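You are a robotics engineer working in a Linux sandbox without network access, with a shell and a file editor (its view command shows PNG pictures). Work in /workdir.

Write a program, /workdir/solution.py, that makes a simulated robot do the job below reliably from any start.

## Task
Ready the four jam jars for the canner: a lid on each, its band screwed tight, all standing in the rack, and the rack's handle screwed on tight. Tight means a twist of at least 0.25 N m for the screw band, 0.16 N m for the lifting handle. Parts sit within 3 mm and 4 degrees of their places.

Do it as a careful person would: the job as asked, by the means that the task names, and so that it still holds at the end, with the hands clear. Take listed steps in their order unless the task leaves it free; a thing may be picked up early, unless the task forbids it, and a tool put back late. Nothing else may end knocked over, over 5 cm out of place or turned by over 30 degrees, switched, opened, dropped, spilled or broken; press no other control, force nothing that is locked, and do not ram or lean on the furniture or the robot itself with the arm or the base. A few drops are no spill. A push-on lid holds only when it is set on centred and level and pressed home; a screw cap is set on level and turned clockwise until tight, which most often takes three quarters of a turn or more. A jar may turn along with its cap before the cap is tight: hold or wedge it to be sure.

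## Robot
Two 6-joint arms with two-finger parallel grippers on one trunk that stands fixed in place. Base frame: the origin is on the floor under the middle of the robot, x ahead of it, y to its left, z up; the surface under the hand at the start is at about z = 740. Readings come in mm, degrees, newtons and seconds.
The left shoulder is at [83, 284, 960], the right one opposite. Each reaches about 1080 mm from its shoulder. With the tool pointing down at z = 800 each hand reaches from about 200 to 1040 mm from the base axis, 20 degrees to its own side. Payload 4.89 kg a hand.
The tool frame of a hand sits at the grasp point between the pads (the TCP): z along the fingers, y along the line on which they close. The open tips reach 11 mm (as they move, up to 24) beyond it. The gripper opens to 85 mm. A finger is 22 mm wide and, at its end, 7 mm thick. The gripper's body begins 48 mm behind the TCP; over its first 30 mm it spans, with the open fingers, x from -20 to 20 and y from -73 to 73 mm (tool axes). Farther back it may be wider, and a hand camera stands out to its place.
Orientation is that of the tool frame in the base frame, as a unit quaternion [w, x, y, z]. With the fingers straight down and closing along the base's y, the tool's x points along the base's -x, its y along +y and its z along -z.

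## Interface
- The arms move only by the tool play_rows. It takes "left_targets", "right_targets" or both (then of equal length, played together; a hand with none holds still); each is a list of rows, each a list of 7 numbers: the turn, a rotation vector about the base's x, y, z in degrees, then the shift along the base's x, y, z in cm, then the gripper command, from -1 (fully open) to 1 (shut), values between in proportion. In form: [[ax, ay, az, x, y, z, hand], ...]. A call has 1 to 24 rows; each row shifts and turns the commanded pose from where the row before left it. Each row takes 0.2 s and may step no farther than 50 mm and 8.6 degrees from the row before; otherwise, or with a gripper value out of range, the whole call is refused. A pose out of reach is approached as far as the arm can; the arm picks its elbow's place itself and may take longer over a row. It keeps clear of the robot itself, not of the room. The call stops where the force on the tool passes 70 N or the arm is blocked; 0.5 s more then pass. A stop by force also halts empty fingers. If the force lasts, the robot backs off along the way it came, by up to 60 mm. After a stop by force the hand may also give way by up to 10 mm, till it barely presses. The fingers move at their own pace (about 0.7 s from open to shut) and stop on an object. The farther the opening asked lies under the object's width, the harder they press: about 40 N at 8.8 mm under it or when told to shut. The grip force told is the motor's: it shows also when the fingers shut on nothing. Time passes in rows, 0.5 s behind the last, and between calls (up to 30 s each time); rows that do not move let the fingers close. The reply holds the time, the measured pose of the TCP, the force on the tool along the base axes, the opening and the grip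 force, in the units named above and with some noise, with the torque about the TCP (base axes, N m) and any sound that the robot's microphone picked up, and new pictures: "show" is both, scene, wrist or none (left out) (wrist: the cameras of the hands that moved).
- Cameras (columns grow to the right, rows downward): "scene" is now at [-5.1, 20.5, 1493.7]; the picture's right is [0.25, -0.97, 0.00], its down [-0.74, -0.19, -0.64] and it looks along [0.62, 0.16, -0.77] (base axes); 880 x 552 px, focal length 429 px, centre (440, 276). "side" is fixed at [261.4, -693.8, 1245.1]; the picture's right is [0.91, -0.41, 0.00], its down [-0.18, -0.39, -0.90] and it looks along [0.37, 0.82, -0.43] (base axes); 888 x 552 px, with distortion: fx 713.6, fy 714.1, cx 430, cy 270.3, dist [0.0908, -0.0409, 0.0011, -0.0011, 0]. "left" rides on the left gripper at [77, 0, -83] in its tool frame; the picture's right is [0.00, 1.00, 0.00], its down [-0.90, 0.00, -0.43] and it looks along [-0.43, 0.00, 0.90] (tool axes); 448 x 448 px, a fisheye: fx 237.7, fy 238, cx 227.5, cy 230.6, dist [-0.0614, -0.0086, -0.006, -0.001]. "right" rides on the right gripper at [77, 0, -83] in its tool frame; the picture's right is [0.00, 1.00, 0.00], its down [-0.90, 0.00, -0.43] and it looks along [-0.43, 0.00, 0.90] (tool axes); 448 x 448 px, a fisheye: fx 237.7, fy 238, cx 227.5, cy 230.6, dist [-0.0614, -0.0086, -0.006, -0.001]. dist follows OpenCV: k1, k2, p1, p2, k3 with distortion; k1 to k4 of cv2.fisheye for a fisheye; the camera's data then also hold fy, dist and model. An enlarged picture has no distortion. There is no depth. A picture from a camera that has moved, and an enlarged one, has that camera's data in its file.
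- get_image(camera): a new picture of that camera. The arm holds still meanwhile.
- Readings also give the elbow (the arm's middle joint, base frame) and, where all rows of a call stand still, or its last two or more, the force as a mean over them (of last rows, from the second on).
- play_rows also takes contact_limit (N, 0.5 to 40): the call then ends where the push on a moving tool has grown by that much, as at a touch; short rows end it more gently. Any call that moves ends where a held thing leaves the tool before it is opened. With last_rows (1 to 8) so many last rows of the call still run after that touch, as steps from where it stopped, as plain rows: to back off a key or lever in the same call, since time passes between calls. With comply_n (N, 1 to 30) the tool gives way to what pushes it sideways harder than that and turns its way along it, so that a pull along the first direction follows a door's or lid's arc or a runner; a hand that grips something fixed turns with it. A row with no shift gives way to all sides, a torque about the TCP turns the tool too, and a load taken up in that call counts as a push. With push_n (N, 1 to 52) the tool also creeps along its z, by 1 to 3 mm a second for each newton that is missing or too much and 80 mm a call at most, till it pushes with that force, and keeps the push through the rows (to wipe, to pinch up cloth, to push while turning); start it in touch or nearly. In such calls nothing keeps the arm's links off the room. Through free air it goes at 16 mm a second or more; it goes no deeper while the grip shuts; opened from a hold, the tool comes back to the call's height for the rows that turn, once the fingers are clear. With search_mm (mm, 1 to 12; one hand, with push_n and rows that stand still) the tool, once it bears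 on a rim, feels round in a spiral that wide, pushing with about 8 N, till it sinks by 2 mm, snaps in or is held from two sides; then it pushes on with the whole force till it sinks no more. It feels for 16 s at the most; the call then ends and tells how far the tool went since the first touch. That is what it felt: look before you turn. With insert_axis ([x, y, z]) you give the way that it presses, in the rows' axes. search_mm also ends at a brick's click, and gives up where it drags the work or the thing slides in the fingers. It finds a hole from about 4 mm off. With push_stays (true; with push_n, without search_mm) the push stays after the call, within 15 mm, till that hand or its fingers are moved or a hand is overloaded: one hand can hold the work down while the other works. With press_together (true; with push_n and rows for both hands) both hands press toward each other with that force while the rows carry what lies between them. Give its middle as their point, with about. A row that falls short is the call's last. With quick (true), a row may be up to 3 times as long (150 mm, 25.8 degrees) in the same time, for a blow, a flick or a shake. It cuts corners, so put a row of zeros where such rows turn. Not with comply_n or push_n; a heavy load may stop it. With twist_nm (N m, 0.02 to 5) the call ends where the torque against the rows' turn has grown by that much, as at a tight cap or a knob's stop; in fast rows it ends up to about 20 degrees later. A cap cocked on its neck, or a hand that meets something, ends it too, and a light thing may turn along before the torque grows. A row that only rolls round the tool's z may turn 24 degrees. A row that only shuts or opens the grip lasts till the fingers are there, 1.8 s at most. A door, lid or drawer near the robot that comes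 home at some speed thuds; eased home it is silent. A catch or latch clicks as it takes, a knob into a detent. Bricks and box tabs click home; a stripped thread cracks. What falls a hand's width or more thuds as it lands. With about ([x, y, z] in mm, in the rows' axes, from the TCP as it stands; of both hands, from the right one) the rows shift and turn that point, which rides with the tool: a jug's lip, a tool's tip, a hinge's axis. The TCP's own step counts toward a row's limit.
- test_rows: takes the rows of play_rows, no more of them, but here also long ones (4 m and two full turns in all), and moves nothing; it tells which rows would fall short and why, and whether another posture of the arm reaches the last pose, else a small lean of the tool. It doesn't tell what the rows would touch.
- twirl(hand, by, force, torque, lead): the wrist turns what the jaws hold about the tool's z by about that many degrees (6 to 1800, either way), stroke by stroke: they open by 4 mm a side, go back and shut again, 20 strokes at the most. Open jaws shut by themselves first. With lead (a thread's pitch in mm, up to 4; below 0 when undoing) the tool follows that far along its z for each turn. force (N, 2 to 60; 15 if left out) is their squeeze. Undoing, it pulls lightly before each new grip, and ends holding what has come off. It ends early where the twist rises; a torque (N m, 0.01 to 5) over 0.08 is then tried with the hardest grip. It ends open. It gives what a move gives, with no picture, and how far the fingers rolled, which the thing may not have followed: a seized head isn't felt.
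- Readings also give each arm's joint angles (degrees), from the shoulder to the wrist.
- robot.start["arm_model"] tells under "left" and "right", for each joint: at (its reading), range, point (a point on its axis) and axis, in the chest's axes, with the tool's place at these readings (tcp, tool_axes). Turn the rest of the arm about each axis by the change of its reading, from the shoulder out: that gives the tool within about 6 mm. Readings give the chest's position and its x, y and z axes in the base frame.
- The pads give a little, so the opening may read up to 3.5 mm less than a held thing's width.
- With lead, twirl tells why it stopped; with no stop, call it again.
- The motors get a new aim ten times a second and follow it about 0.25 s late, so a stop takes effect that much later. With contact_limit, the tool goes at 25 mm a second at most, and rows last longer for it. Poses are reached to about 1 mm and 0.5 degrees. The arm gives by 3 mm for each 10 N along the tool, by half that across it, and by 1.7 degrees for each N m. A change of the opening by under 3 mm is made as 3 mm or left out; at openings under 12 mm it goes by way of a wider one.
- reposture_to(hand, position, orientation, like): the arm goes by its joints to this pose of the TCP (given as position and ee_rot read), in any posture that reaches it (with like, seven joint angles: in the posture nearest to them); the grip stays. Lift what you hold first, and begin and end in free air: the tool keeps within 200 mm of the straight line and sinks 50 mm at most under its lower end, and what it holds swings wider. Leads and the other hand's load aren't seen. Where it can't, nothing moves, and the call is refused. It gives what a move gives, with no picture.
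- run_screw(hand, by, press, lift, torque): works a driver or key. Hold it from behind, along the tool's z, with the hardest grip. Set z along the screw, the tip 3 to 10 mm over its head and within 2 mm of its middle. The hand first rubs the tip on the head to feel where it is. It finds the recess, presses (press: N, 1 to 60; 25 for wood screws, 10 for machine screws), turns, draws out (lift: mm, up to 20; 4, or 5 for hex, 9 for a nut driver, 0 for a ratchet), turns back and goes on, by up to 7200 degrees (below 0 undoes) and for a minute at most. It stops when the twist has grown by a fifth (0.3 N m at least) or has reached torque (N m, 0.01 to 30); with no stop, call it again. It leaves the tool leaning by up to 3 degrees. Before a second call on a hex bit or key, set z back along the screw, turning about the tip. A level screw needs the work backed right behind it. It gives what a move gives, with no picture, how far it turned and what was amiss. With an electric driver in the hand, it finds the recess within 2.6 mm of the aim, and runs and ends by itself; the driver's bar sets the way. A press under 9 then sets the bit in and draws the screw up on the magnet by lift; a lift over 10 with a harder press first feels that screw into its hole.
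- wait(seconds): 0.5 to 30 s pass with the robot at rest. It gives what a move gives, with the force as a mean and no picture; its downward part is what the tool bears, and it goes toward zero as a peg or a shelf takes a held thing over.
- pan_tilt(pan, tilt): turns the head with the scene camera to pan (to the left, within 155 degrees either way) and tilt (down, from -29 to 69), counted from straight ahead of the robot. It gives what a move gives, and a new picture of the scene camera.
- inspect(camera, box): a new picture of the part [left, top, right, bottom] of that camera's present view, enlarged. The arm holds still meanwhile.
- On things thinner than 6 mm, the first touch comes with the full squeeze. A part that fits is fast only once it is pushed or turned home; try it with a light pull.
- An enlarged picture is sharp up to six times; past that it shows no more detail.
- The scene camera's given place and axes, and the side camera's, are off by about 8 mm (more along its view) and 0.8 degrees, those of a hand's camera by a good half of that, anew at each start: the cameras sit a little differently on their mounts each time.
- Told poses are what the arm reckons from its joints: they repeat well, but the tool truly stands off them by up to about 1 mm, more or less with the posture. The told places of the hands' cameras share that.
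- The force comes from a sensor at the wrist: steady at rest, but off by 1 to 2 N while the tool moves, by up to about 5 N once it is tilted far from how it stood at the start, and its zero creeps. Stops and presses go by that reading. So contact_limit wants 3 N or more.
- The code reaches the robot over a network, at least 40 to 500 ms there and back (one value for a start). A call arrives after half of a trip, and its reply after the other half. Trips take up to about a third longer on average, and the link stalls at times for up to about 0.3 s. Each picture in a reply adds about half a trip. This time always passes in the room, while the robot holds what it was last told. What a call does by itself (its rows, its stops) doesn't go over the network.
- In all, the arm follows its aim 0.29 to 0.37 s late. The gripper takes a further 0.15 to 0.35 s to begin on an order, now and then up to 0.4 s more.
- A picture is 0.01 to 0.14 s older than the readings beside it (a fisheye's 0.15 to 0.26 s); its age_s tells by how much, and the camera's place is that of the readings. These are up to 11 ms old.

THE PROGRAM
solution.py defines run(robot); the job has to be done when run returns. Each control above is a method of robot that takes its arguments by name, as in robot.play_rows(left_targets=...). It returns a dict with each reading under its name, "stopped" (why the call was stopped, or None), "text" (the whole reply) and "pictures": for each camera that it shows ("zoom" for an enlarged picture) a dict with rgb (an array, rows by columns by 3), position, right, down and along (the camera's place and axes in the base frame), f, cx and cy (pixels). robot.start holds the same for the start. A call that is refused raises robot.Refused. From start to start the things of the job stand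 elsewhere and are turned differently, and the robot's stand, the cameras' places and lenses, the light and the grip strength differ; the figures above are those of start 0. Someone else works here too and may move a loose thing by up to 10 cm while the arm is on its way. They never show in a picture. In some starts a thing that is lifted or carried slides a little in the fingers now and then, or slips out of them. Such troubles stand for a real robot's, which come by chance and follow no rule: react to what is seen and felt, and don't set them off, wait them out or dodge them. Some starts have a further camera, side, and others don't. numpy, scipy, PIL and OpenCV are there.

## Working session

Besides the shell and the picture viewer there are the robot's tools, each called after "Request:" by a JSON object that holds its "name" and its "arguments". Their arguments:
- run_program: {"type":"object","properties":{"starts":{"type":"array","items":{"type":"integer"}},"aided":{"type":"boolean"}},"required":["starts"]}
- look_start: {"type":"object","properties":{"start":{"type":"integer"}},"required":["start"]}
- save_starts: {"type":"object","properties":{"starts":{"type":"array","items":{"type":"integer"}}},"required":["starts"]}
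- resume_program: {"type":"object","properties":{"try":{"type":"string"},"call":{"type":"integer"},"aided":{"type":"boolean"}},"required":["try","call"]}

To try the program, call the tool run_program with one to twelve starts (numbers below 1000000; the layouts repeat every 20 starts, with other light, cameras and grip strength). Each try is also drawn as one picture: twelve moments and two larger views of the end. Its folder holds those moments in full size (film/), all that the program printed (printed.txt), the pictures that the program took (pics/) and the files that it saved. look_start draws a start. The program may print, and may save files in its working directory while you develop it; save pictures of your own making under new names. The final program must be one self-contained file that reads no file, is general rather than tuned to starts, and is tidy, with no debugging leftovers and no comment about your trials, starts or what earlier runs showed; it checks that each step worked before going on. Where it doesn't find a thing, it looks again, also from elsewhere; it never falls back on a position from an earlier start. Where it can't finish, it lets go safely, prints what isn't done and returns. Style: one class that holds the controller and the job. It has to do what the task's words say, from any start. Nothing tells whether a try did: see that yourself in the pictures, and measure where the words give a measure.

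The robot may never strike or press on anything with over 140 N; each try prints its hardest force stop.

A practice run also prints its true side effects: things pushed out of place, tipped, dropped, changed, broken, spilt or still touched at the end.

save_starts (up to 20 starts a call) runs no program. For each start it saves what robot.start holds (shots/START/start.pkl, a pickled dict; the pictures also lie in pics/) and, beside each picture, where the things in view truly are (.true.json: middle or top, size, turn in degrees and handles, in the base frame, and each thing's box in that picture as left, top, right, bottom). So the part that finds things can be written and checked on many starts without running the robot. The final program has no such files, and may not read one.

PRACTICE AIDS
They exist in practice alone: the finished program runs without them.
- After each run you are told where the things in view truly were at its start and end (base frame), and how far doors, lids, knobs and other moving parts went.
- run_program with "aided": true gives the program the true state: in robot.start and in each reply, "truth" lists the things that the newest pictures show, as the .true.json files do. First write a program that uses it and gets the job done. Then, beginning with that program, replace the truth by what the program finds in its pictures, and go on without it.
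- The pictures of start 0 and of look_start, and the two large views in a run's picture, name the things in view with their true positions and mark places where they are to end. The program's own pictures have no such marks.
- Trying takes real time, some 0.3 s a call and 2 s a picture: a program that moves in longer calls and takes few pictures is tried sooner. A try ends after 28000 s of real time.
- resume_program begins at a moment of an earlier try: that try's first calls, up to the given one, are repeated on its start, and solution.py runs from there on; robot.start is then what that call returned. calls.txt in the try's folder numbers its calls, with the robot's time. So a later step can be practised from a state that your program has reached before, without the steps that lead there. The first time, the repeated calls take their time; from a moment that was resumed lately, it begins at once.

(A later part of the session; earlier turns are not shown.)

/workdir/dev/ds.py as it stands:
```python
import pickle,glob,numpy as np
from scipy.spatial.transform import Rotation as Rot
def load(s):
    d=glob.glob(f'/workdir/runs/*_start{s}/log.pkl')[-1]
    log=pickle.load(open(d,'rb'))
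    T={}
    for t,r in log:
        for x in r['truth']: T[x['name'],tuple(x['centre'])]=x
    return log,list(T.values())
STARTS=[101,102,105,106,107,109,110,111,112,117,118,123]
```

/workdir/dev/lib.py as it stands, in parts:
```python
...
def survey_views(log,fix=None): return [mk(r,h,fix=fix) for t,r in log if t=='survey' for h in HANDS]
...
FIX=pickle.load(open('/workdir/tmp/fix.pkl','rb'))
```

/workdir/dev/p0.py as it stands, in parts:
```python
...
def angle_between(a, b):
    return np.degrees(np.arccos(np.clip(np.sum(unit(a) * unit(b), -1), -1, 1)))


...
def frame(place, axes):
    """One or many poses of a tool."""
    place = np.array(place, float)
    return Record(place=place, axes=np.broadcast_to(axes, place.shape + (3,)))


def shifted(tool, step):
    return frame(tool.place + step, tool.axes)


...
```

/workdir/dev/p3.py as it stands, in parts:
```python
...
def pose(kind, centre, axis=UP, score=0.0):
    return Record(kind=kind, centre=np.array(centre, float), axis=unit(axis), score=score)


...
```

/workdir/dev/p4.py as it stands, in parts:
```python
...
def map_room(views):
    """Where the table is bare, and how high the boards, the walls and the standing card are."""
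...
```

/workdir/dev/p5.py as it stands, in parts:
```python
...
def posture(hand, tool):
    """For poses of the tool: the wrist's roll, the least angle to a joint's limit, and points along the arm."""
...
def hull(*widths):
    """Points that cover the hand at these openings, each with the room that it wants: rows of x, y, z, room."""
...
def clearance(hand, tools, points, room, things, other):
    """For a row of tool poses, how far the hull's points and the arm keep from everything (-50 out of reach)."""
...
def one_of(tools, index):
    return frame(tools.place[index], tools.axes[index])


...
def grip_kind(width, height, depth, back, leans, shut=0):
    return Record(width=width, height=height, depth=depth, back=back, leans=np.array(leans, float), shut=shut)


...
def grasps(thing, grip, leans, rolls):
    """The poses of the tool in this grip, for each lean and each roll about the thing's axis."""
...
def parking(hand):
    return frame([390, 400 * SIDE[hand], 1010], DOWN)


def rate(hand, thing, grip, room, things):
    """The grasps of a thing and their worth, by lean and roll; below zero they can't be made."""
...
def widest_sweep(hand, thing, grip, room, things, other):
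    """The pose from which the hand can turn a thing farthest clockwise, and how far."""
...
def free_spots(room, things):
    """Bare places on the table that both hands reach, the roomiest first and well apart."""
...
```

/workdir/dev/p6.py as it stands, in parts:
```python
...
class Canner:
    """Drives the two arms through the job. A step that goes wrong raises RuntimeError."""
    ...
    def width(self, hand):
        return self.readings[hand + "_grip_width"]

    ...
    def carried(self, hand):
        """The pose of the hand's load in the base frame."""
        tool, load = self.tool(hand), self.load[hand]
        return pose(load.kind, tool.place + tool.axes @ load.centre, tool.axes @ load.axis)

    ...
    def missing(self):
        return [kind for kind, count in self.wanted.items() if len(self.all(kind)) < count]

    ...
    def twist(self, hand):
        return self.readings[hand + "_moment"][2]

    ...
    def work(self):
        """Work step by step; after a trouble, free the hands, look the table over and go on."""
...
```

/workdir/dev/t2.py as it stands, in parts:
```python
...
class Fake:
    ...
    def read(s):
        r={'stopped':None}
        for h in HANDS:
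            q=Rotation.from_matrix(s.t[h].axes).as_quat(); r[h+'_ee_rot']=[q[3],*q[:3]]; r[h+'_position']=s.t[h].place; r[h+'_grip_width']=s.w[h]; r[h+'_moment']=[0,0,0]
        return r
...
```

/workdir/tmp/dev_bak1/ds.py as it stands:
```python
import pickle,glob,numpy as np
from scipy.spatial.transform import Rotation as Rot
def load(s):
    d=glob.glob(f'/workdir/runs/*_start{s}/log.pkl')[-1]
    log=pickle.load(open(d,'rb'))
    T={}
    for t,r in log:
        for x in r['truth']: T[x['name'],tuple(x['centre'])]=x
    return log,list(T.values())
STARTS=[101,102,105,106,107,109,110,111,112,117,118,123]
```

```bash
cd /workdir; cat > dev/t3.py <<'E'
exec(open('/workdir/dev/lib.py').read())
RES=pickle.load(open('/workdir/tmp/res.pkl','rb'))
for st in (101,105):
    log,T=load(st); room=map_room(survey_views(log,FIX[st])); th=RES[st]
    sp=free_spots(room,th); print(st,np.array(sp)[:,:2].tolist())
    jar=pose('jar',sp[0]+41*UP)
    for h in HANDS:
        tools,w=rate(h,jar,HOLD,room,th); print(h,w.round().astype(int))
        z=tools.axes[...,2]
        print(np.min([posture(h, shifted(tools, s)).margin for s in (0, -65 * z, 35 * UP)], 0).reshape(3,-1).astype(int))
        print(clearance(h,tools,hull(56,70),room,th,parking(OTHER[h])).reshape(3,-1).astype(int))
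        for i in np.argsort(-w.ravel())[:4]:
            t=one_of(tools,i); g=grasps(pose('band',jar.centre+45*UP),GRIPS['band'][0],[0],np.arange(360,0,-10))
            print(clearance(OTHER[h],g,hull(57,69),room,th,t).astype(int))
E
python3 dev/t3.py
```

```text
101 [[304.0, -2.0], [328.0, 38.0], [304.0, 78.0], [352.0, -2.0], [792.0, -106.0], [316.0, 122.0], [296.0, -50.0], [320.0, 170.0], [292.0, -146.0], [292.0, -98.0], [732.0, -6.0], [756.0, -74.0]]
left [[-100 -100 -100 -100 -100   42   42   42   38   37 -100 -100 -100   30   32   42   41   39 -100 -100 -100 -100 -100 -100]
 [  40   35 -100 -100 -100   43   43   43   43   43 -100 -100 -100 -100   43   43   42   40 -100 -100 -100 -100   40   41]
 [-100 -100 -100 -100 -100 -100 -100 -100 -100 -100 -100 -100 -100 -100 -100 -100 -100 -100 -100 -100 -100 -100 -100 -100]]
[[ 10   8  10  19  29  38  41  38  37  38  41  45  50  41  32  23  14   3  -8 -10 -20 -18 -12   9]
 [ 15  16  17  23  32  41  48  45  44  45  47  51  51  43  34  26  14   2  -8 -11 -18 -17   1   9]
 [  3   0   5  15  26  37  34  31  28  31  34  39  44  40  30  20  10   1  -7 -20 -12 -15 -17  -2]]
[[  -3   -4   -3  -25   -9   19   38   38   11   11   -7  -57  -32   17   20   25   38   38   38  -50  -50  -50  -50  -61]
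 [  18    7    8  -19   -5   17   43   64   44   40   -6  -38  -27   17   30   52   58   64   64   64  -50  -50   36   40]
 [-150   -9  -23  -31   -7   -7   -7   -7  -34  -34  -10  -41  -20   -7   -8   -7   -7   -7  -83  -50  -50  -50  -50 -186]]
[-83 -83 -83 -83 -83 -83 -83 -83 -83 -83 -83 -83 -83 -83 -83 -83 -83 -83 -83 -83 -83 -83 -83 -83 -83 -83 -83 -83 -83 -83 -83 -83 -50 -83 -83 -83]
[-96 -96 -96 -96 -96 -96 -96 -96 -96 -96 -96 -96 -96 -96 -96 -96 -96 -96 -96 -96 -96 -96 -96 -96 -96 -96 -96 -96 -96 -96 -96 -96 -50 -96 -96 -96]
[-56 -56 -56 -56 -56 -56 -56 -56 -56 -56 -56 -56 -56 -56 -56 -56 -56 -56 -56 -56 -56 -56 -56 -56 -56 -56 -56 -56 -56 -56 -56 -56 -50 -56 -56 -56]
[-16 -16 -16 -16 -16 -16 -16 -16 -16 -16 -16 -16 -16 -17 -16 -16 -16 -17 -16 -16 -16 -16 -16 -16 -16 -16 -16 -16 -16 -16 -16 -17 -50 -16 -16 -17]
right [[-100 -100 -100 -100 -100 -100 -100   39   37   37 -100 -100 -100   30   32   42   42   42   42   42 -100 -100 -100 -100]
 [  40   41   40 -100 -100 -100 -100   40   42   43 -100 -100 -100 -100   43   43   43   43   43   43 -100 -100 -100   35]
 [-100 -100 -100 -100 -100 -100 -100 -100 -100 -100 -100 -100 -100 -100 -100 -100 -100 -100 -100 -100 -100 -100 -100 -100]]
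[[ 10   8 -13 -19 -19 -10  -9   3  14  23  32  41  50  45  41  38  38  39  42  38  28  19  10   8]
 [ 15   8   0 -19 -16 -12  -9   2  14  26  35  43  52  52  48  45  45  46  48  40  31  23  17  16]
 [  3  -2 -18 -14 -11 -20  -8   1  10  20  30  40  44  39  34  31  30  32  35  37  26  15   5   0]]
[[  -5  -61  -50  -50  -50  -50   38   38   11   11   -7  -57  -32   17   20   25   38   38   38   18   -9  -25   -2   -4]
 [  18   40   36  -50  -50   64   64   64   44   40   -6  -38  -27   17   30   52   58   64   43   16   -5  -19    9    7]
 [-151 -186  -50  -50  -50  -50  -72   -7  -34  -34  -10  -41  -20   -7   -8   -7   -7   -7   -7   -7   -7  -31  -22   -9]]
[-17 -17 -17 -17 -50 -50 -17 -17 -17 -17 -17 -17 -17 -17 -17 -17 -17 -17 -17 -17 -17 -17 -17 -17 -17 -17 -17 -17 -17 -17 -17 -17 -17 -17 -17 -17]
[-56 -56 -56 -56 -50 -50 -56 -56 -56 -56 -56 -56 -56 -56 -56 -56 -56 -56 -56 -56 -56 -56 -56 -56 -56 -56 -56 -56 -56 -56 -56 -56 -56 -56 -56 -56]
[-96 -96 -96 -96 -50 -50 -96 -96 -96 -96 -96 -96 -96 -96 -96 -96 -96 -96 -96 -96 -96 -96 -96 -96 -96 -96 -96 -96 -96 -96 -96 -96 -96 -96 -96 -96]
[-82 -82 -82 -82 -50 -50 -82 -82 -82 -82 -82 -82 -82 -82 -82 -82 -82 -82 -82 -82 -82 -82 -82 -82 -82 -82 -82 -82 -82 -82 -82 -82 -82 -82 -82 -82]
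105 [[388.0, -26.0], [420.0, -58.0], [380.0, -82.0], [460.0, -82.0], [420.0, -106.0], [472.0, -126.0], [372.0, -130.0], [432.0, -150.0], [384.0, -174.0], [424.0, -198.0], [368.0, -218.0], [780.0, 70.0]]
left [[-100 -100   27 -100 -100   34   36   42   40   40   42   42   42   42 -100 -100 -100   40   40 -100 -100 -100 -100 -100]
 [  43   35   41 -100 -100   34   43   43   43   43   43   43   43   43   35   35   40   43   41   40   40 -100 -100   42]
 [-100 -100 -100 -100 -100 -100 -100 -100 -100 -100 -100 -100 -100 -100 -100 -100 -100 -100 -100 -100 -100 -100 -100 -100]]
[[ 16   8   8  14  24  34  30  17   7   7  17  30  40  42  32  22  14   8   5   3 -13 -17  -6   6]
 [ 22  16  16  20  27  36  40  30  24  24  30  40  46  44  35  26  19  15   5   1   0  -5  -2  11]
 [ 10   0   1  10  21  32  18 -12 -12 -12  -5  19  33  41  30  20   9   0   0  -3 -14 -16 -17   0]]
[[ -40    1    7  -27  -18    6   28   38   38   38   38   27   20   19    0   -5    0   18   24  -46  -75  -50  -50  -71]
 [  25   10   16  -12  -11    5   32   52   64   58   45   39   31   27    6    6   11   32   33   42   42  -50   32   47]
 [-175  -92   -7  -36  -19   -7   -7   -7   -7   -7   -7   -7   -7   -7   -8  -11   -8   -7 -101 -178  -50  -50  -50 -191]]
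[-92 -92 -92 -92 -92 -92 -92 -92 -92 -92 -92 -92 -92 -92 -92 -92 -92 -92 -92 -92 -92 -92 -92 -92 -92 -92 -92 -92 -92 -92 -92 -92 -50 -50 -92 -92]
[  3   2   2   3   0  -2  -9 -17 -10 -12 -10 -17  -9  -2   0   0  -1  -1   0  -1  -1   0   0  -2  -9 -17 -10 -12 -10 -17  -9  -2 -50 -50   2   2]
[-72 -72 -72 -72 -72 -72 -72 -72 -72 -72 -72 -72 -72 -72 -72 -72 -72 -72 -72 -72 -72 -72 -72 -72 -72 -72 -72 -72 -72 -72 -72 -72 -50 -50 -72 -72]
[  0  -1  -1   0   0  -2  -9 -17 -10 -12 -10 -17  -9  -2   0   3   2   2   3   2   2   3   0  -2  -9 -17 -10 -12 -10 -17  -9  -2 -50 -50  -1  -1]
right [[-100 -100 -100 -100 -100 -100   39   41   42   42   42   42   42   42 -100 -100 -100   42   42 -100 -100 -100 -100 -100]
 [  42   41 -100 -100 -100 -100   40   42   43   43   43   43   43   43   35   35   40   43   43 -100 -100 -100   40   36]
 [-100 -100 -100 -100 -100 -100 -100 -100 -100 -100 -100 -100 -100 -100 -100 -100 -100 -100 -100 -100 -100 -100 -100 -100]]
[[ 18   0 -19 -14 -18  -4   1  10  18  27  36  46  44  39  33  29  30  36  41  32  22  13   8   8]
 [ 14   7  -5 -14  -6  -5   1  13  22  30  39  47  50  45  42  39  40  43  44  35  26  19  16  17]
 [  7 -11 -19 -18 -20  -2   0   4  14  25  35  44  37  32  23  17  18  26  34  30  19   8   0   0]]
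[[ -49  -75  -50  -50  -50  -14   38   38   38   38   38   27   20   19    0   -5    0   18   24    0  -20  -20    0    1]
 [  30   42  -50   33   53   64   64   64   64   58   45   39   31   27    6    6   11   32   26    0  -14   -5   12   13]
 [-180  -50  -50  -50  -50 -156   -7   -7   -7   -7   -7   -7   -7   -7   -8  -11   -8   -7   -7   -7  -25  -40   -7 -119]]
[-84 -84 -84 -84 -50 -84 -84 -84 -84 -84 -84 -84 -84 -84 -84 -84 -84 -84 -84 -84 -84 -84 -84 -84 -84 -84 -84 -84 -84 -84 -84 -84 -84 -84 -84 -84]
[-95 -95 -95 -95 -50 -95 -95 -95 -95 -95 -95 -95 -95 -95 -95 -95 -95 -95 -95 -95 -95 -95 -95 -95 -95 -95 -95 -95 -95 -95 -95 -95 -95 -95 -95 -95]
[ -1  -1   1  -1 -50 -14 -15 -12 -12 -15 -14  -4  -1   1   2   2   3   3   2   2   1  -1  -4 -14 -15 -12 -12 -15 -14  -4  -1   1  -1  -1  -1  -1]
[  0  -1  -1   0 -50  -2  -9 -17 -10 -12 -10 -17  -9  -2   0   3   2   2   3   2   2   3   0  -2  -9 -17 -10 -12 -10 -17  -9  -2   0   0  -1  -1]
```

```bash
cd /workdir; cat > dev/t3.py <<'E'
exec(open('/workdir/dev/lib.py').read())
room=Record(floor=np.full((1, 1), TABLE), space=np.full((1, 1, 1), 999.0))
jar=pose('jar',[340,0,781])
for hgt,dep,lean in ((-5,10,70),(-5,8,70),(-5,8,74),(0,8,76),(0,8,78),(3,8,80),(-10,8,70),(-12,8,68)):
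    g=grip_kind(56,hgt,dep,65,(lean,)); t=one_of(grasps(jar,g,[lean],[260]),0)
    c=clearance('left',frame(t.place[None],t.axes),hull(56,70),room,[],parking('right'))
    gg=grasps(pose('band',jar.centre+41*UP),GRIPS['band'][0],[0],np.arange(360,0,-10))
    print(hgt,dep,lean,c,'\n',clearance('right',gg,hull(57,69),room,[],t).astype(int))
E
python3 dev/t3.py; ls runs/008_start0/pics runs/009_start0/pics | head -60
```

```text
-5 10 70 [38.78] 
 [-13 -12 -13 -13  -2   1  11  15  15  15  15  15  15  15  11   1  -2 -13 -13 -12 -13 -13  -2   1  11  11   5   5   5   5   5  11 -50   1  -2 -13]
-5 8 70 [40.83] 
 [-13 -12 -13 -13   0   3  12  15  15  15  15  15  15  15  12   3   0 -13 -13 -12 -13 -13   0   3  12  11   5   5   5   5   5  11 -50   3   0 -13]
-5 8 74 [17.27] 
 [ -6  -4  -6  -6   0  10  18  21  21  22  23  22  21  21  18  10   0  -6  -6  -4  -6  -6   0  10  18  18  10   9   9   9  10  18 -50  10   0  -6]
0 8 76 [20.63] 
 [ -5  -3  -5  -5   0  12  18  18  18  19  21  19  18  18  18  12   0  -5  -5  -3  -5  -5   0  12  18  17   9   8   9   8   9  17 -50  12   0  -5]
0 8 78 [9.1] 
 [ -2   0  -2  -2   1  13  20  19  19  20  21  20  19  19  20  13   1  -2  -2   0  -2  -2   1  13  20  19  14  13  13  13  14  19 -50  13   1  -2]
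3 8 80 [6.69] 
 [  1   4   1   1   4  16  18  18  18  18  19  18  18  18  18  16   4   1   1   4   1   1   4  16  18  18  15  14  15  14  15  18 -50  16   4   1]
-10 8 70 [25.83] 
 [-13 -11 -13 -13  -1   2  12  20  19  19  20  19  19  20  12   2  -1 -13 -13 -11 -13 -13  -1   2  12  15  10   9  10   9  10  15 -50   2  -1 -13]
-12 8 68 [31.72] 
 [-13 -15 -13 -13  -3   0  10  16  17  17  18  17  17  16  10   0  -3 -13 -13 -15 -13 -13  -3   0  10  13   7   7   7   7   7  13 -50   0  -3 -13]
runs/008_start0/pics:
074_scene.json
074_scene.png
075_zoom.json
075_zoom.png
076_left.json
076_left.png
077_zoom.json
077_zoom.png
078_scene.json
078_scene.png
084_scene.json
084_scene.png
090_scene.json
090_scene.png
095_scene.json
095_scene.png
100_scene.json
100_scene.png
105_scene.json
105_scene.png

runs/009_start0/pics:
000_left.json
000_left.png
000_right.json
000_right.png
000_scene.json
000_scene.png
000_side.json
000_side.png
005_side.json
005_side.png
006_zoom.json
006_zoom.png
009_zoom.json
009_zoom.png
013_zoom.json
013_zoom.png
017_right.json
017_right.png
018_zoom.json
018_zoom.png
026_right.json
026_right.png
027_zoom.json
027_zoom.png
028_zoom.json
028_zoom.png
029_scene.json
029_scene.png
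031_scene.json
031_scene.png
033_scene.json
033_scene.png
035_scene.json
035_scene.png
037_scene.json
037_scene.png
044_scene.json
```

```bash
cd /workdir; python3 - <<'E'
import cv2,numpy as np
ims=[cv2.imread(f) for f in ('runs/008_start0/pics/075_zoom.png','runs/009_start0/pics/006_zoom.png','runs/009_start0/pics/009_zoom.png','runs/009_start0/pics/013_zoom.png')]
ims=[cv2.resize(i,(int(i.shape[1]*480/i.shape[0]),480)) for i in ims]
cv2.imwrite('tmp/a.png',np.hstack(ims))
E
```

```text
(no output)
```

View /workdir/tmp/a.png

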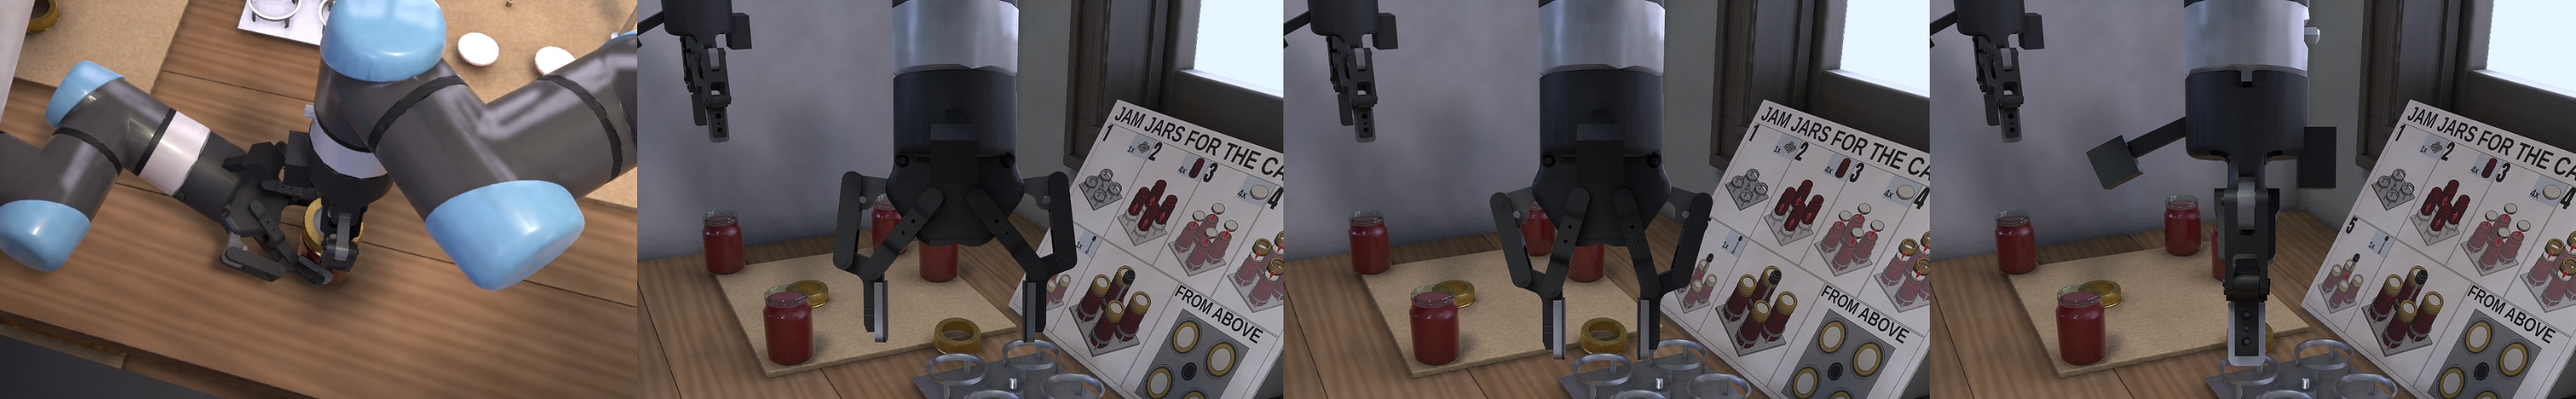

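```bash
cd /workdir; sed -i 's/for hgt,dep,lean in .*/for hgt,dep,lean in ((6,8,70),(6,8,76),(6,8,80),(6,8,81),(6,7,81),(7,7,82),(5,7,80),(4,7,80)):/' dev/t3.py; python3 dev/t3.py
```

```text
6 8 70 [73.83] 
 [-13 -11 -13 -13  -1   2   9   5   4   4   5   4   4   5   9   2  -1 -13 -13 -11 -13 -13  -1   2   9   2  -4  -5  -4  -5  -4   2 -50   2  -1 -13]
6 8 76 [38.63] 
 [ -4  -2  -4  -4   0  10  13  13  13  14  15  14  13  13  13  10   0  -4  -4  -2  -4  -4   0  10  13  12   4   3   3   3   4  12 -50  10   0  -4]
6 8 80 [15.69] 
 [  2   4   2   2   5  14  15  15  15  15  16  15  15  15  15  14   5   2   2   4   2   2   5  14  15  15  12  12  12  12  12  15 -50  14   5   2]
6 8 81 [10.04] 
 [  3   6   3   4   6  15  16  16  16  16  16  16  16  16  16  15   6   4   3   6   3   4   6  15  16  16  14  14  14  14  14  16 -50  15   6   4]
6 7 81 [10.51] 
 [  4   7   4   5   7  15  16  16  16  16  16  16  16  16  16  15   7   5   4   7   4   5   7  15  16  16  14  14  14  14  14  16 -50  15   7   5]
7 7 82 [7.84] 
 [  6   9   6   6   9  15  15  15  15  15  16  15  15  15  15  15   9   6   6   9   6   6   9  15  15  15  15  15  15  15  15  15 -50  15   9   6]
5 7 80 [13.22] 
 [  3   5   3   3   6  16  16  16  16  16  17  16  16  16  16  16   6   3   3   5   3   3   6  16  16  16  13  13  13  13  13  16 -50  16   6   3]
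4 7 80 [10.22] 
 [  2   5   2   2   5  16  17  17  17  17  18  17  17  17  17  16   5   2   2   5   2   2   5  16  17  17  14  14  14  14  14  17 -50  16   5   2]
```

```bash
cd /workdir; cat > dev/sub.py <<'E'
def sub(f,a,b):
    f='/workdir/dev/'+f+'.py'; s=open(f).read(); assert s.count(a)==1,(f,a,s.count(a)); open(f,'w').write(s.replace(a,b))
E
python3 - <<'E'
import sys; sys.path.insert(0,'dev')
from sub import sub
sub('p5','HOLD = grip_kind(56, -5, 10, 65, (70, 62, 78))','HOLD = grip_kind(56, 6, 7, 60, (81, 72))')
sub('p5','room, things, other) > 4','room, things, other) > 2.5')
sub('p5','''        for index in np.argsort(-worth.ravel())[:4]:
            if worth.ravel()[index] > 0:
                tool = one_of(tools, index)
                _, sweep = widest_sweep(OTHER[hand], pose("band", jar.centre + BAND_REST * UP), GRIPS["band"][0],
                                        room, things, tool)
                ease = min(posture(hand, shifted(tool, -110 * tool.axes[:, 2])).margin, 10)
                if sweep >= 70:
                    options.append(Record(hand=hand, tool=tool, lean=HOLD.leans[index // len(ROLLS)],
                                          roll=ROLLS[index % len(ROLLS)],
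                                          worth=worth.ravel()[index] + 0.05 * min(sweep, 180) + 0.3 * ease))
''','''        for index in np.nonzero((worth.ravel() > 0) & (tools.axes[:, 1, 2] * SIDE[hand] < -0.6))[0]:
            tool = one_of(tools, index)
            _, sweep = widest_sweep(OTHER[hand], pose("band", jar.centre + (BAND_REST - 3) * UP), GRIPS["band"][0],
                                    room, things, tool)
            ease = min(posture(hand, shifted(tool, -125 * tool.axes[:, 2])).margin, 10)
            if sweep >= 70:
                options.append(Record(hand=hand, tool=tool, lean=HOLD.leans[index // len(ROLLS)],
                                      roll=ROLLS[index % len(ROLLS)], sweep=sweep,
                                      worth=worth.ravel()[index] + 0.05 * sweep + 0.3 * ease))
''')
sub('p5','np.minimum(space, 150) - 0.05 * np.abs(cells[..., 1]), 0)','np.minimum(space, 150) - 0.05 * (cells[..., 0] + np.abs(cells[..., 1])), 0)')
E
(timeout 570 python3 dev/t2.py 101 102 105 106 107 109 > tmp/o1.txt 2>&1 &  timeout 570 python3 dev/t2.py 110 111 112 117 118 123 > tmp/o2.txt 2>&1; wait); cat tmp/o1.txt tmp/o2.txt
```

```text
START 101 14
[l w56 tilt0] | [r w48 tilt0] | [r w57 tilt0] | [l w56 tilt80] [r w57 tilt0] sweep 295 | [l w57 tilt0] | [l w56 tilt0] | [r w48 tilt0] | [r w57 tilt0] | [l w56 tilt80] [r w57 tilt0] sweep 295 | [l w57 tilt0] | [l w56 tilt0] | [r w48 tilt0] | [l w57 tilt0] | [l w56 tilt80] [r w57 tilt0] sweep 295 | [l w57 tilt0] | [l w56 tilt20] | [r w48 tilt7] | [l w57 tilt0] | [l w56 tilt80] [r w57 tilt0] sweep 295 | [l w57 tilt0] | [r w32 tilt0] sweep 295 | 
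   [] station [304.  -2. 740.] sim 542 cpu 30
START 102 14
[l w56 tilt0] | [r w48 tilt0] | [l w57 tilt0] | [l w56 tilt80] [r w57 tilt0] sweep 295 | [l w57 tilt0] | [l w56 tilt0] | [r w48 tilt0] | [l w57 tilt0] | [l w56 tilt80] [r w57 tilt0] sweep 295 | [l w57 tilt0] | [l w56 tilt0] | [r w48 tilt0] | [r w57 tilt0] | [l w56 tilt80] [r w57 tilt0] sweep 295 | [l w57 tilt0] | [l w56 tilt10] | [r w48 tilt0] | [r w57 tilt7] | [l w56 tilt80] [r w57 tilt0] sweep 295 | [l w57 tilt0] | [r w32 tilt0] sweep 295 | 
   [] station [356.  -2. 740.] sim 531 cpu 29
START 105 14
[l w56 tilt0] | [r w48 tilt0] | [r w57 tilt0] | [r w56 tilt80] [l w57 tilt0] sweep 295 | [r w57 tilt0] | [l w56 tilt0] | [r w48 tilt0] | [l w57 tilt0] | [r w56 tilt80] [l w57 tilt0] sweep 295 | [r w57 tilt0] | [l w56 tilt41] | [r w48 tilt0] | [l w57 tilt0] | [r w56 tilt80] [l w57 tilt0] sweep 295 | [r w57 tilt0] | [l w56 tilt19] | [r w48 tilt0] | [r w57 tilt0] | [r w56 tilt80] [l w57 tilt0] sweep 295 | [r w57 tilt0] | ASIDE handle [r w10 tilt22] | [r w32 tilt0] sweep 295 | 
   [] station [388. -26. 740.] sim 559 cpu 30
START 106 14
[l w56 tilt0] | [r w48 tilt0] | [l w57 tilt8] | [l w56 tilt80] [r w57 tilt0] sweep 295 | [l w57 tilt0] | [l w56 tilt0] | [l w48 tilt0] | [l w57 tilt0] | [r w56 tilt80] [l w57 tilt0] sweep 295 | [l w57 tilt0] | [l w56 tilt0] | [r w48 tilt0] | [l w57 tilt9] | [r w56 tilt80] [l w57 tilt0] sweep 295 | [l w57 tilt0] | [l w56 tilt0] | [l w48 tilt7] | [r w57 tilt19] | [r w56 tilt80] [l w57 tilt0] sweep 295 | [l w57 tilt0] | [r w10 tilt44] Traceback (most recent call last):
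  File "/workdir/dev/t2.py", line 50, in <module>
    while c.step() and n<40: n+=1; print('|',end=' ')
          ~~~~~~^^
  File "p6.py", line 593, in step
  File "p6.py", line 556, in fit_handle
  File "/workdir/dev/t2.py", line 30, in lower
    r=Canner.lower(s,h,goal,tool,a,0); return 0
  File "p6.py", line 354, in lower
AttributeError: 'NoneType' object has no attribute 'axes'
START 110 14
[l w56 tilt0] | [r w48 tilt0] | [r w57 tilt0] | [r w56 tilt80] [l w57 tilt0] sweep 295 | [r w57 tilt0] | [l w56 tilt0] | [r w48 tilt0] | [l w57 tilt10] | [r w56 tilt80] [l w57 tilt0] sweep 295 | [r w57 tilt0] | [l w56 tilt14] | [r w48 tilt0] | [r w57 tilt10] | [r w56 tilt80] [l w57 tilt0] sweep 295 | [r w57 tilt0] | [l w56 tilt28] | [r w48 tilt0] | [l w57 tilt9] | [r w56 tilt80] [l w57 tilt0] sweep 295 | [r w57 tilt0] | [r w32 tilt0] sweep 295 | 
   [] station [308. -66. 740.] sim 529 cpu 29
START 111 14
[l w56 tilt0] | [r w48 tilt0] | [l w57 tilt7] | [r w56 tilt80] [l w57 tilt0] sweep 295 | [r w57 tilt0] | [l w56 tilt0] | [r w48 tilt0] | [r w57 tilt0] | [r w56 tilt80] [l w57 tilt0] sweep 295 | [r w57 tilt0] | [l w56 tilt0] | [r w48 tilt0] | [r w57 tilt9] | [r w56 tilt80] [l w57 tilt0] sweep 295 | [r w57 tilt0] | [r w56 tilt41] | [r w48 tilt0] | ASIDE band FAIL no band can be reached [('<module>', 50), ('step', 587), ('put_on', 486), ('bring', 404), ('set_aside', 33), ('set_aside', 395)]

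   ['a jar has no band', 'only 3 of the jars stand closed in the rack', 'the handle is not screwed on'] station [308.  -2. 740.] sim 404 cpu 27
START 112 14
[l w56 tilt0] | [r w48 tilt0] | [r w57 tilt20] | [r w56 tilt80] [l w57 tilt0] sweep 295 | [r w57 tilt0] | [l w56 tilt0] | [r w48 tilt0] | [l w57 tilt0] | [l w56 tilt80] [r w57 tilt0] sweep 295 | [l w57 tilt0] | [l w56 tilt16] | [r w48 tilt0] | [r w57 tilt0] | [l w56 tilt80] [r w57 tilt0] sweep 295 | [l w57 tilt0] | ASIDE jar [l w56 tilt33] | [r w56 tilt45] | [r w48 tilt0] | [l w57 tilt9] | [l w56 tilt80] [r w57 tilt0] sweep 295 | [l w57 tilt0] | [r w32 tilt0] sweep 295 | 
   [] station [312.  -2. 740.] sim 551 cpu 35
START 117 14
ASIDE jar [l w56 tilt31] | [r w56 tilt0] | [r w48 tilt0] | [r w57 tilt0] | [l w56 tilt80] [r w57 tilt0] sweep 295 | [l w57 tilt11] | [l w56 tilt0] | [r w48 tilt0] | [r w57 tilt0] | [l w56 tilt80] [r w57 tilt0] sweep 295 | [l w57 tilt11] | [l w56 tilt14] | [r w48 tilt0] | [r w57 tilt37] | [l w56 tilt80] [r w57 tilt0] sweep 295 | [l w57 tilt11] | [l w56 tilt0] | [r w48 tilt0] | [l w57 tilt0] | [l w56 tilt80] [r w57 tilt0] sweep 295 | [l w57 tilt11] | [r w32 tilt0] sweep 295 | 
   [] station [304. 102. 740.] sim 554 cpu 32
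START 118 14
[l w56 tilt0] | [r w48 tilt0] | [l w57 tilt0] | [l w56 tilt80] [r w57 tilt0] sweep 295 | [l w57 tilt0] | [l w56 tilt0] | [r w48 tilt0] | [r w57 tilt0] | [l w56 tilt80] [r w57 tilt0] sweep 295 | [l w57 tilt0] | [l w56 tilt0] | [r w48 tilt0] | [r w57 tilt0] | [l w56 tilt80] [r w57 tilt0] sweep 295 | [l w57 tilt0] | [l w56 tilt12] | [r w48 tilt0] | [l w57 tilt0] | [l w56 tilt80] [r w57 tilt0] sweep 295 | [l w57 tilt0] | [l w32 tilt0] sweep 295 | 
   [] station [372.   6. 740.] sim 529 cpu 27
START 123 14
[l w56 tilt0] | [r w48 tilt0] | [l w57 tilt0] | [r w56 tilt80] [l w57 tilt0] sweep 295 | [r w57 tilt0] | [l w56 tilt0] | [r w48 tilt0] | [r w57 tilt0] | [r w56 tilt80] [l w57 tilt0] sweep 295 | [r w57 tilt0] | [l w56 tilt0] | [r w48 tilt0] | [r w57 tilt0] | [r w56 tilt80] [l w57 tilt0] sweep 295 | [r w57 tilt0] | [l w56 tilt0] | [r w48 tilt0] | [l w57 tilt9] | [r w56 tilt80] [l w57 tilt0] sweep 295 | [r w57 tilt0] | [r w32 tilt0] sweep 295 | 
   [] station [404.  -2. 740.] sim 526 cpu 27
```

```bash
cd /workdir; df -h . | tail -1; python3 - <<'E'
import sys; sys.path.insert(0,'dev')
from sub import sub
sub('p5','''    "band": [grip_kind(57, 2, 7, 24, (0, 10, -10, 20, -20))],''','''    "band": [grip_kind(57, 2, depth, 24, (0, 10, -10, 20, -20)) for depth in (7, 3)],''')
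sub('p6','''            for grip in GRIPS[thing.kind]:
                tools, worth''','''            for rank, grip in enumerate(GRIPS[thing.kind][:1 if support and thing.kind == "handle" else None]):
                tools, worth''')
sub('p6','''worth=total.max() - 0.004''','''worth=total.max() - 9 * min(rank, 1) - 0.004''')
E
cat > dev/hook.py <<'E'


# ---- dev hook
import time as _time, pickle as _pickle, traceback as _tb
np.set_printoptions(precision=1, suppress=True, linewidth=220)
_K={'jam jar':JARS,'jar lid':('lid',),'screw band':('band',),'lifting handle':('handle',),'canning rack':('rack',)}
_META=[]; _N=[0]
def _d(t): return '%s%s t%.0f s%.2f'%(t.kind,t.centre,angle_between(t.axis,UP) if t.kind!='rack' else 0,t.score)
def _err(c,t):
    T=[x for x in c.readings.get('truth',[]) if t.kind in _K.get(x['name'],())]
    if not T: return ''
    x=min(T,key=lambda x:np.linalg.norm(np.array(x['centre'])-t.centre))
    return ' ERR%s/t%s'%(t.centre-x['centre']+16*UP*(t.kind=='rack'),x.get('tilt'))
def _p(c,*a): print('%4.0f #%d'%(c.readings['clock'],_N[0]),*a,flush=True)
def _wrap(name,after=None,before=None):
    f=getattr(Canner,name)
    def g(c,*a,**k):
        if before: before(c,*a,**k)
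        r=f(c,*a,**k)
        if after: after(c,r,*a,**k)
        return r
    setattr(Canner,name,g)
def _call(c,r,control,**k):
    _N[0]+=1
    if r.get('stopped') and 'asked' not in r['stopped']: _p(c,'   STOP',r['stopped'][:230])
    for l in r['text'].split('\n'):
        if 'sound' in l or 'heard' in l or 'thud' in l: _p(c,'   SOUND',l[:160])
_wrap('call',_call)
_loc=locate; _S=[]
def locate(t,v):
    r=_loc(t,v); _S.append(r); return r
def _look(c,r,h,t): _p(c,'  look',h[0],_d(_S[-1]),'d',t.centre-c._b,'n%d'%len(_S),_err(c,t))
def _blook(c,h,t): c._b=t.centre.copy(); _S.clear()
_wrap('look',_look,_blook)
def _zoom(c,v,h,t,behind=(),grow=14):
    _META.append(dict(n=_N[0],hand=h,thing=vars(t).copy(),tool=vars(c.tool(h)),width=c.width(h),fix=c.fix[h],wood=c.wood[h],behind=[vars(b).copy() for b in behind],pic={k:x for k,x in c.readings['pictures']['zoom'].items() if k!='rgb'},truth=c.readings.get('truth')))
_wrap('zoom',_zoom)
_snap=snap; _L=[]
def snap(*a):
    r=_snap(*a); _L[:]=[r]; return r
def _bl(c,h): c._e=c.carried(h)
def _al(c,r,h):
    R=c.tool(h).axes; f=_L[0]
    _p(c,'  load',h[0],f.kind,'fit',(f.centre-c._e.centre)@R,'%.1fdeg s%.2f'%(angle_between(f.axis,c._e.axis),f.score),'used' if np.abs(c.carried(h).centre-c._e.centre).max()>.01 else '',_err(c,c._e))
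_wrap('look_at_load',_al,_bl)
_wrap('lower',lambda c,r,h,g,*a:_p(c,'  lower',h[0],g.kind,'%.1f'%r,'F',c.readings[h+'_wrist_force'],'touch' if c.readings['stopped'] else 'NO TOUCH'))
_wrap('close_on',lambda c,r,h,g,t:_p(c,'  grip',h[0],'w',c.width(h),'tilt %.0f'%angle_between(t.axes[:,2],-UP),'off',(c.tool(h).place-t.place)@t.axes,'F',c.readings[h+'_wrist_force']))
_wrap('calibrate',lambda c,r,h,v:_p(c,'calib',h,c.fix[h].round(2).tolist()))
_wrap('take_stock',lambda c,r:_p(c,'stock','missing',c.missing(),'\n     '+'\n     '.join(_d(t) for t in c.things)))
for _n in ('to_station','put_on','tighten','to_rack','fit_handle','set_aside'):
    _wrap(_n,None,lambda c,*a,_n=_n:_p(c,_n.upper(),a[1] if _n=='put_on' else ''))
def _play(c,r,h,m,**k):
    if 'push_n' in k: _p(c,'    turn %.0f'%sum(x[2] for x in m),'roll %.0f'%posture(h,c.tool(h)).roll,'M',c.twist(h),'p',c.tool(h).place,'F',c.readings[h+'_wrist_force'],'stop' if r else '')
_wrap('play',_play)
_step=Canner.step
def _st(c):
    try: return _step(c)
    except RuntimeError as e:
        _p(c,'RAISED',[(x.name,x.lineno) for x in _tb.extract_tb(e.__traceback__) if x.name not in('g','_st')],[_d(s) for s in _S]); raise
Canner.step=_st
def run(robot):
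    c=Canner(robot); t0=_time.time()
    try: c.work()
    finally:
        _pickle.dump(_META,open('meta.pkl','wb')); print('real %.0f s, cpu %.0f, clock %.0f'%(_time.time()-t0,_time.process_time(),c.readings['clock']))
E
cat > dev/build.sh <<'E'
#!/bin/bash
cd /workdir/dev; (for i in 0 1 2 3 4 5 6; do cat p$i.py; [ $i -lt 6 ] && echo; done; [ "$1" = dev ] && cat hook.py) | python3 -c "
import sys,re
s=sys.stdin.read(); s=re.sub(r'\n{4,}','\n\n\n',s); s=re.sub(r'\n+(# -{20,})',r'\n\n\n\1',s); sys.stdout.write(s.rstrip()+'\n')" > ../solution.py; python3 -m py_compile ../solution.py && wc -l ../solution.py
E
chmod +x dev/build.sh; dev/build.sh dev
(timeout 570 python3 dev/t2.py 106 107 > tmp/o1.txt 2>&1 &  timeout 570 python3 dev/t2.py 111 109 > tmp/o2.txt 2>&1; wait); cat tmp/o1.txt tmp/o2.txt | sed 's/\[. w56 tilt80\] \[. w57 tilt0\] sweep/T/g'
```

```text
/dev/vda        252G  2.3G   79G   3% /
1630 ../solution.py
START 106 14
[l w56 tilt0] | [r w48 tilt0] | [l w57 tilt8] | T 295 | [l w57 tilt0] | [l w56 tilt0] | [l w48 tilt0] | [l w57 tilt0] | T 295 | [l w57 tilt0] | [l w56 tilt0] | [r w48 tilt0] | [l w57 tilt9] | T 295 | [l w57 tilt0] | [l w56 tilt0] | [l w48 tilt7] | [r w57 tilt19] | T 295 | [l w57 tilt0] | ASIDE handle [r w32 tilt0] | [l w32 tilt0] sweep 295 | 
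   [] station [496.   6. 740.] sim 541 cpu 28
START 107 14
ASIDE jar [l w56 tilt38] | ASIDE handle [l w10 tilt45] | [l w56 tilt13] | [r w48 tilt0] | [l w57 tilt0] | T 295 | [r w57 tilt0] | [l w56 tilt0] | [r w48 tilt0] | [r w57 tilt0] | T 295 | [r w57 tilt0] | [l w56 tilt0] | [r w48 tilt0] | [l w57 tilt0] | T 295 | [r w57 tilt0] | [l w56 tilt0] | [r w48 tilt0] | [r w57 tilt0] | T 295 | [l w57 tilt0] | [l w32 tilt0] sweep 295 | 
   [] station [ 424. -198.  740.] sim 575 cpu 35
START 111 14
[l w56 tilt0] | [r w48 tilt0] | [l w57 tilt7] | T 295 | [r w57 tilt0] | [l w56 tilt0] | [r w48 tilt0] | [r w57 tilt0] | T 295 | [r w57 tilt0] | [l w56 tilt0] | [r w48 tilt0] | [r w57 tilt9] | T 295 | [r w57 tilt0] | [r w56 tilt41] | [r w48 tilt0] | ASIDE band FAIL no band can be reached [('<module>', 50), ('step', 587), ('put_on', 486), ('bring', 404), ('set_aside', 33), ('set_aside', 395)]

   ['a jar has no band', 'only 3 of the jars stand closed in the rack', 'the handle is not screwed on'] station [308.  -2. 740.] sim 404 cpu 33
START 109 14
[l w56 tilt0] | [r w48 tilt0] | [l w57 tilt5] | [l w56 tilt71] [r w57 tilt0] sweep 110 | [r w57 tilt0] | [l w56 tilt0] | [r w48 tilt0] | [r w57 tilt0] | [l w56 tilt71] [r w57 tilt0] sweep 110 | [l w57 tilt0] | [l w56 tilt14] | [r w48 tilt0] | [l w57 tilt0] | [l w56 tilt71] [r w57 tilt0] sweep 110 | [l w57 tilt0] | [l w56 tilt13] | [r w48 tilt0] | [r w57 tilt7] | [l w56 tilt71] [r w57 tilt0] sweep 110 | [l w57 tilt0] | [r w32 tilt0] sweep 295 | 
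   [] station [304.  -2. 740.] sim 517 cpu 33
```

```bash
cd /workdir; cat > dev/t3.py <<'E'
exec(open('/workdir/dev/lib.py').read())
RES=pickle.load(open('/workdir/tmp/res.pkl','rb'))
st=111
log,T=load(st); room=map_room(survey_views(log,FIX[st])); th=RES[st]
print([(t['centre'],t['tilt']) for t in T if t['name']=='screw band'],[(t['centre'],t['yaw']) for t in T if t['name']=='jar board'])
for b in th:
  if b.kind=='band' and b.centre[1]>400:
    print(b.centre,b.axis,angle_between(b.axis,UP), ndimage.map_coordinates(room.space,((b.centre-[*ROOM[0],TABLE])/12)[:,None],order=1))
    g=GRIPS['band'][0]; tools,w=rate('left',b,g,room,[]); 
    print(clearance('left',tools,hull(57,71),room,[],parking('right')).reshape(5,-1).astype(int))
    print(posture('left',tools).margin.reshape(5,-1).astype(int))
E
python3 dev/t3.py
```

```text
[([464.0, 579.0, 755.0], 11), ([676.0, 587.0, 756.0], 15), ([461.0, -404.0, 757.0], 17), ([556.0, -303.0, 758.0], 0)] [([622.0, 405.0, 744.0], -90.0)]
[675.32 588.97 756.52] [0.03 0.31 0.95] 18.082085674494383 [95.03]
[[-62 -62 -62 -62 -62 -62 -62 -62 -62 -62 -62 -62 -62 -62 -62 -50 -62 -62 -62 -62 -62 -62 -62 -62]
 [-62 -62 -62 -62 -62 -62 -62 -62 -62 -62 -62 -62 -62 -62 -62 -62 -59 -57 -56 -58 -62 -62 -62 -62]
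 [-62 -62 -62 -62 -59 -57 -56 -58 -62 -62 -62 -62 -62 -62 -62 -50 -62 -62 -62 -62 -62 -62 -62 -62]
 [-62 -62 -62 -62 -62 -62 -62 -62 -62 -62 -62 -62 -62 -62 -50 -37 -28 -22 -21 -24 -32 -44 -59 -62]
 [-62 -62 -49 -37 -28 -22 -21 -24 -32 -44 -59 -62 -62 -62 -62 -50 -62 -62 -62 -62 -62 -62 -62 -62]]
[[56 56 56 56 56 56 56 56 56 56 56 44 29 14  0 -4 10 25 40 55 56 56 56 56]
 [58 58 57 57 58 58 57 55 54 53 51 45 29 13 -2 -1 14 29 44 55 57 59 60 59]
 [48 47 47 48 49 50 52 55 57 59 56 42 28 14  1 -7  6 21 35 50 54 53 51 49]
 [53 52 52 52 53 54 51 48 46 45 45 43 28 11 -5  1 17 32 48 54 58 59 57 55]
 [41 39 39 40 42 45 49 54 58 59 53 40 27 14  2 -9  2 16 30 45 46 45 45 43]]
[463.1  581.42 753.27] [-0.14  0.17  0.97] 12.956301877500792 [102.58]
[[ -8  -8  -8  -8  -8  -8  -8  -8  -8  -8  -8  -8  -8 -10 -10 -10 -10 -10 -10  -8  -8  -8  -8  -8]
 [-40 -43 -44 -43 -39 -35 -29 -21 -10  -2  -4  -5  -4  -2  -3  -3  -4  -1   5   0  -9 -18 -26 -34]
 [ -4  -2   1   7   7  14   7   0  -9 -18 -26 -34 -40 -50 -44 -43 -39 -35 -29 -21 -10  -2  -4  -5]
 [-62 -62 -62 -62 -62 -62 -59 -42 -22  -5  -8  -9 -50  -6  -3   1   2  14  20   9  -7 -25 -43 -59]
 [ -9  -6  -3   1   2  14  20   9  -7 -25 -43 -59 -62 -50 -62 -62 -62 -62 -59 -42 -22  -5  -8  -9]]
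[[13 13 13 13 13 13 13 13 13 13 13 12 -2 -2 12 13 13 13 13 13 13 13 13 13]
 [20 20 19 17 15 14 12 10  8  7  6  5 -3  0  7  9 10 12 14 16 18 19 20 20]
 [ 5  6  7  9 10 12 14 16 18 19 20 12  0 -5  7 17 15 14 12 10  8  7  6  5]
 [28 27 25 22 19 15 11  7  4  1  0  0 -5  1  3  6  9 13 17 20 23 26 27 28]
 [ 0  1  3  6  9 13 17 20 23 26 23 11  0 -8  3 15 19 15 11  7  4  1  0  0]]
```

Request:
{"name": "run_program", "arguments": {"starts": [0], "aided": true}}

```text
start 0: the program ran to its end; ended at 230 s after 118 calls; force stops 0; side effects: jj lid2 is still touched; picture: runs/011_start0/film.png
truly, at the start (base frame, mm): canning rack middle [683.0, 73.0, 756.0], turned 179.0 degrees; jam jar middle [479.0, 579.0, 790.0], turned -28.0 degrees; jar lid middle [532.0, -135.0, 766.0], turned -90.0 degrees; jam jar middle [749.0, 424.0, 790.0], turned 97.0 degrees; jar lid middle [532.0, -225.0, 766.0], turned -90.0 degrees; jam jar middle [491.0, 266.0, 790.0], turned -162.0 degrees; jar lid middle [622.0, -135.0, 766.0], turned -90.0 degrees; jam jar middle [724.0, 549.0, 790.0], turned 29.0 degrees; jar lid middle [622.0, -225.0, 766.0], turned -90.0 degrees; screw band middle [554.0, 418.0, 758.0], turned 82.0 degrees; screw band middle [684.0, 221.0, 756.0], turned 45.0 degrees; screw band middle [455.0, -173.0, 757.0], turned -5.0 degrees; screw band middle [706.0, -185.0, 758.0], turned 53.0 degrees; lifting handle middle [686.0, -305.0, 810.0], turned -122.0 degrees; jar board middle [617.0, 407.0, 744.0], turned -91.0 degrees; lid board middle [622.0, -225.0, 750.0], turned -90.0 degrees
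truly, at the end (base frame, mm): canning rack middle [683.0, 73.0, 756.0], turned 179.0 degrees; jam jar middle [479.0, 579.0, 790.0], turned -28.0 degrees; jar lid middle [532.0, -135.0, 766.0], turned -90.0 degrees; jam jar middle [749.0, 424.0, 790.0], turned 97.0 degrees; jar lid middle [532.0, -225.0, 766.0], turned -90.0 degrees; jam jar middle [304.0, -2.0, 781.0], turned 153.0 degrees; jar lid middle [452.0, 123.0, 784.0], turned -60.0 degrees; jam jar middle [724.0, 549.0, 790.0], turned 29.0 degrees; jar lid middle [622.0, -225.0, 766.0], turned -90.0 degrees; screw band middle [554.0, 418.0, 758.0], turned 82.0 degrees; screw band middle [684.0, 221.0, 756.0], turned 45.0 degrees; screw band middle [455.0, -173.0, 757.0], turned -5.0 degrees; screw band middle [706.0, -185.0, 758.0], turned 53.0 degrees; lifting handle middle [686.0, -305.0, 810.0], turned -122.0 degrees; jar board middle [617.0, 407.0, 744.0], turned -91.0 degrees; lid board middle [622.0, -225.0, 750.0], turned -90.0 degrees
  71 #41 calib right [0.3, -0.07, -0.08, 5.83, 0.7, 5.51]
 101 #57 calib left [0.52, -0.32, -0.21, -3.1, -1.59, -3.52]
 101 #57 stock missing [] 
     rack[680.5  75.6 740. ] t0 s1.56
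     jar[749.4 424.  788.3] t2 s1.55
     jar[723.7 550.8 788.9] t5 s1.54
     jar[478.1 579.  788.9] t3 s1.36
     jar[490.  264.4 788.3] t3 s1.26
     lid[ 530.5 -224.6  765.2] t5 s1.52
     lid[ 530.  -134.1  765.9] t7 s1.51
     lid[ 620.4 -133.9  767. ] t0 s1.50
     lid[ 620.7 -224.1  765.7] t4 s1.49
     band[554.2 417.5 760.2] t1 s1.66
     band[685.5 220.6 757. ] t15 s1.48
     band[ 704.2 -183.5  761.4] t5 s1.46
     band[ 452.5 -173.1  755.4] t18 s1.37
     handle[ 685.2 -303.6  807. ] t1 s0.97
 101 #57 TO_STATION 
 123 #59   look l jar[491.2 266.7 790. ] t0 s1.15 d [1.2 2.3 1.7] n1  ERR[0.2 0.7 0. ]/t0
 132 #62   grip l w 55.0 tilt 0 off [-0.1 -0.1 -0. ] F [-0.4, -0.7, 0.3]
 143 #67   lower l jar 0.0 F [-0.5, -0.6, -2.0] touch
 149 #71   look l jar[304.4  -1.9 781. ] t0 s1.27 d [0.4 0.1 0. ] n1  ERR[0.4 0.1 0. ]/t0
 149 #71 PUT_ON lid
 161 #74   look r lid[ 620.4 -134.2  766. ] t0 s1.39 d [ 0.  -0.2 -1. ] n1  ERR[-1.6  0.8  0. ]/t0
 169 #78   grip r w 48.0 tilt 0 off [ 0.3 -0.1 -0.1] F [0.3, -0.1, 0.3]
 174 #81   look r jar[302.4  -1.  781. ] t0 s1.47 d [-2.  1.  0.] n1  ERR[-1.6  1.   0. ]/t0
 174 #82 RAISED [('step', 1512), ('put_on', 1409), ('bring', 1334), ('look_at_load', 1117)] ['jar[302.4  -1.  781. ] t0 s1.47']
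Trouble: the lid sits badly in the right hand
Trouble: the lid sits badly in the right hand
Trouble: the lid sits badly in the right hand
Trouble: the lid sits badly in the right hand
Trouble: the lid sits badly in the right hand
Trouble: the lid sits badly in the right hand
Trouble: the lid sits badly in the right hand
Trouble: the lid sits badly in the right hand
Trouble: the lid sits badly in the right hand
Trouble: the lid sits badly in the right hand
Trouble: the lid sits badly in the right hand
Trouble: the lid sits badly in the right hand
Trouble: the lid sits badly in the right hand
Not done: a jar has no lid; a jar has no lid; a jar has no lid; a jar has no lid; only 0 of the jars stand closed in the rack; the handle is not screwed on
real 195 s, cpu 31, clock 230
```

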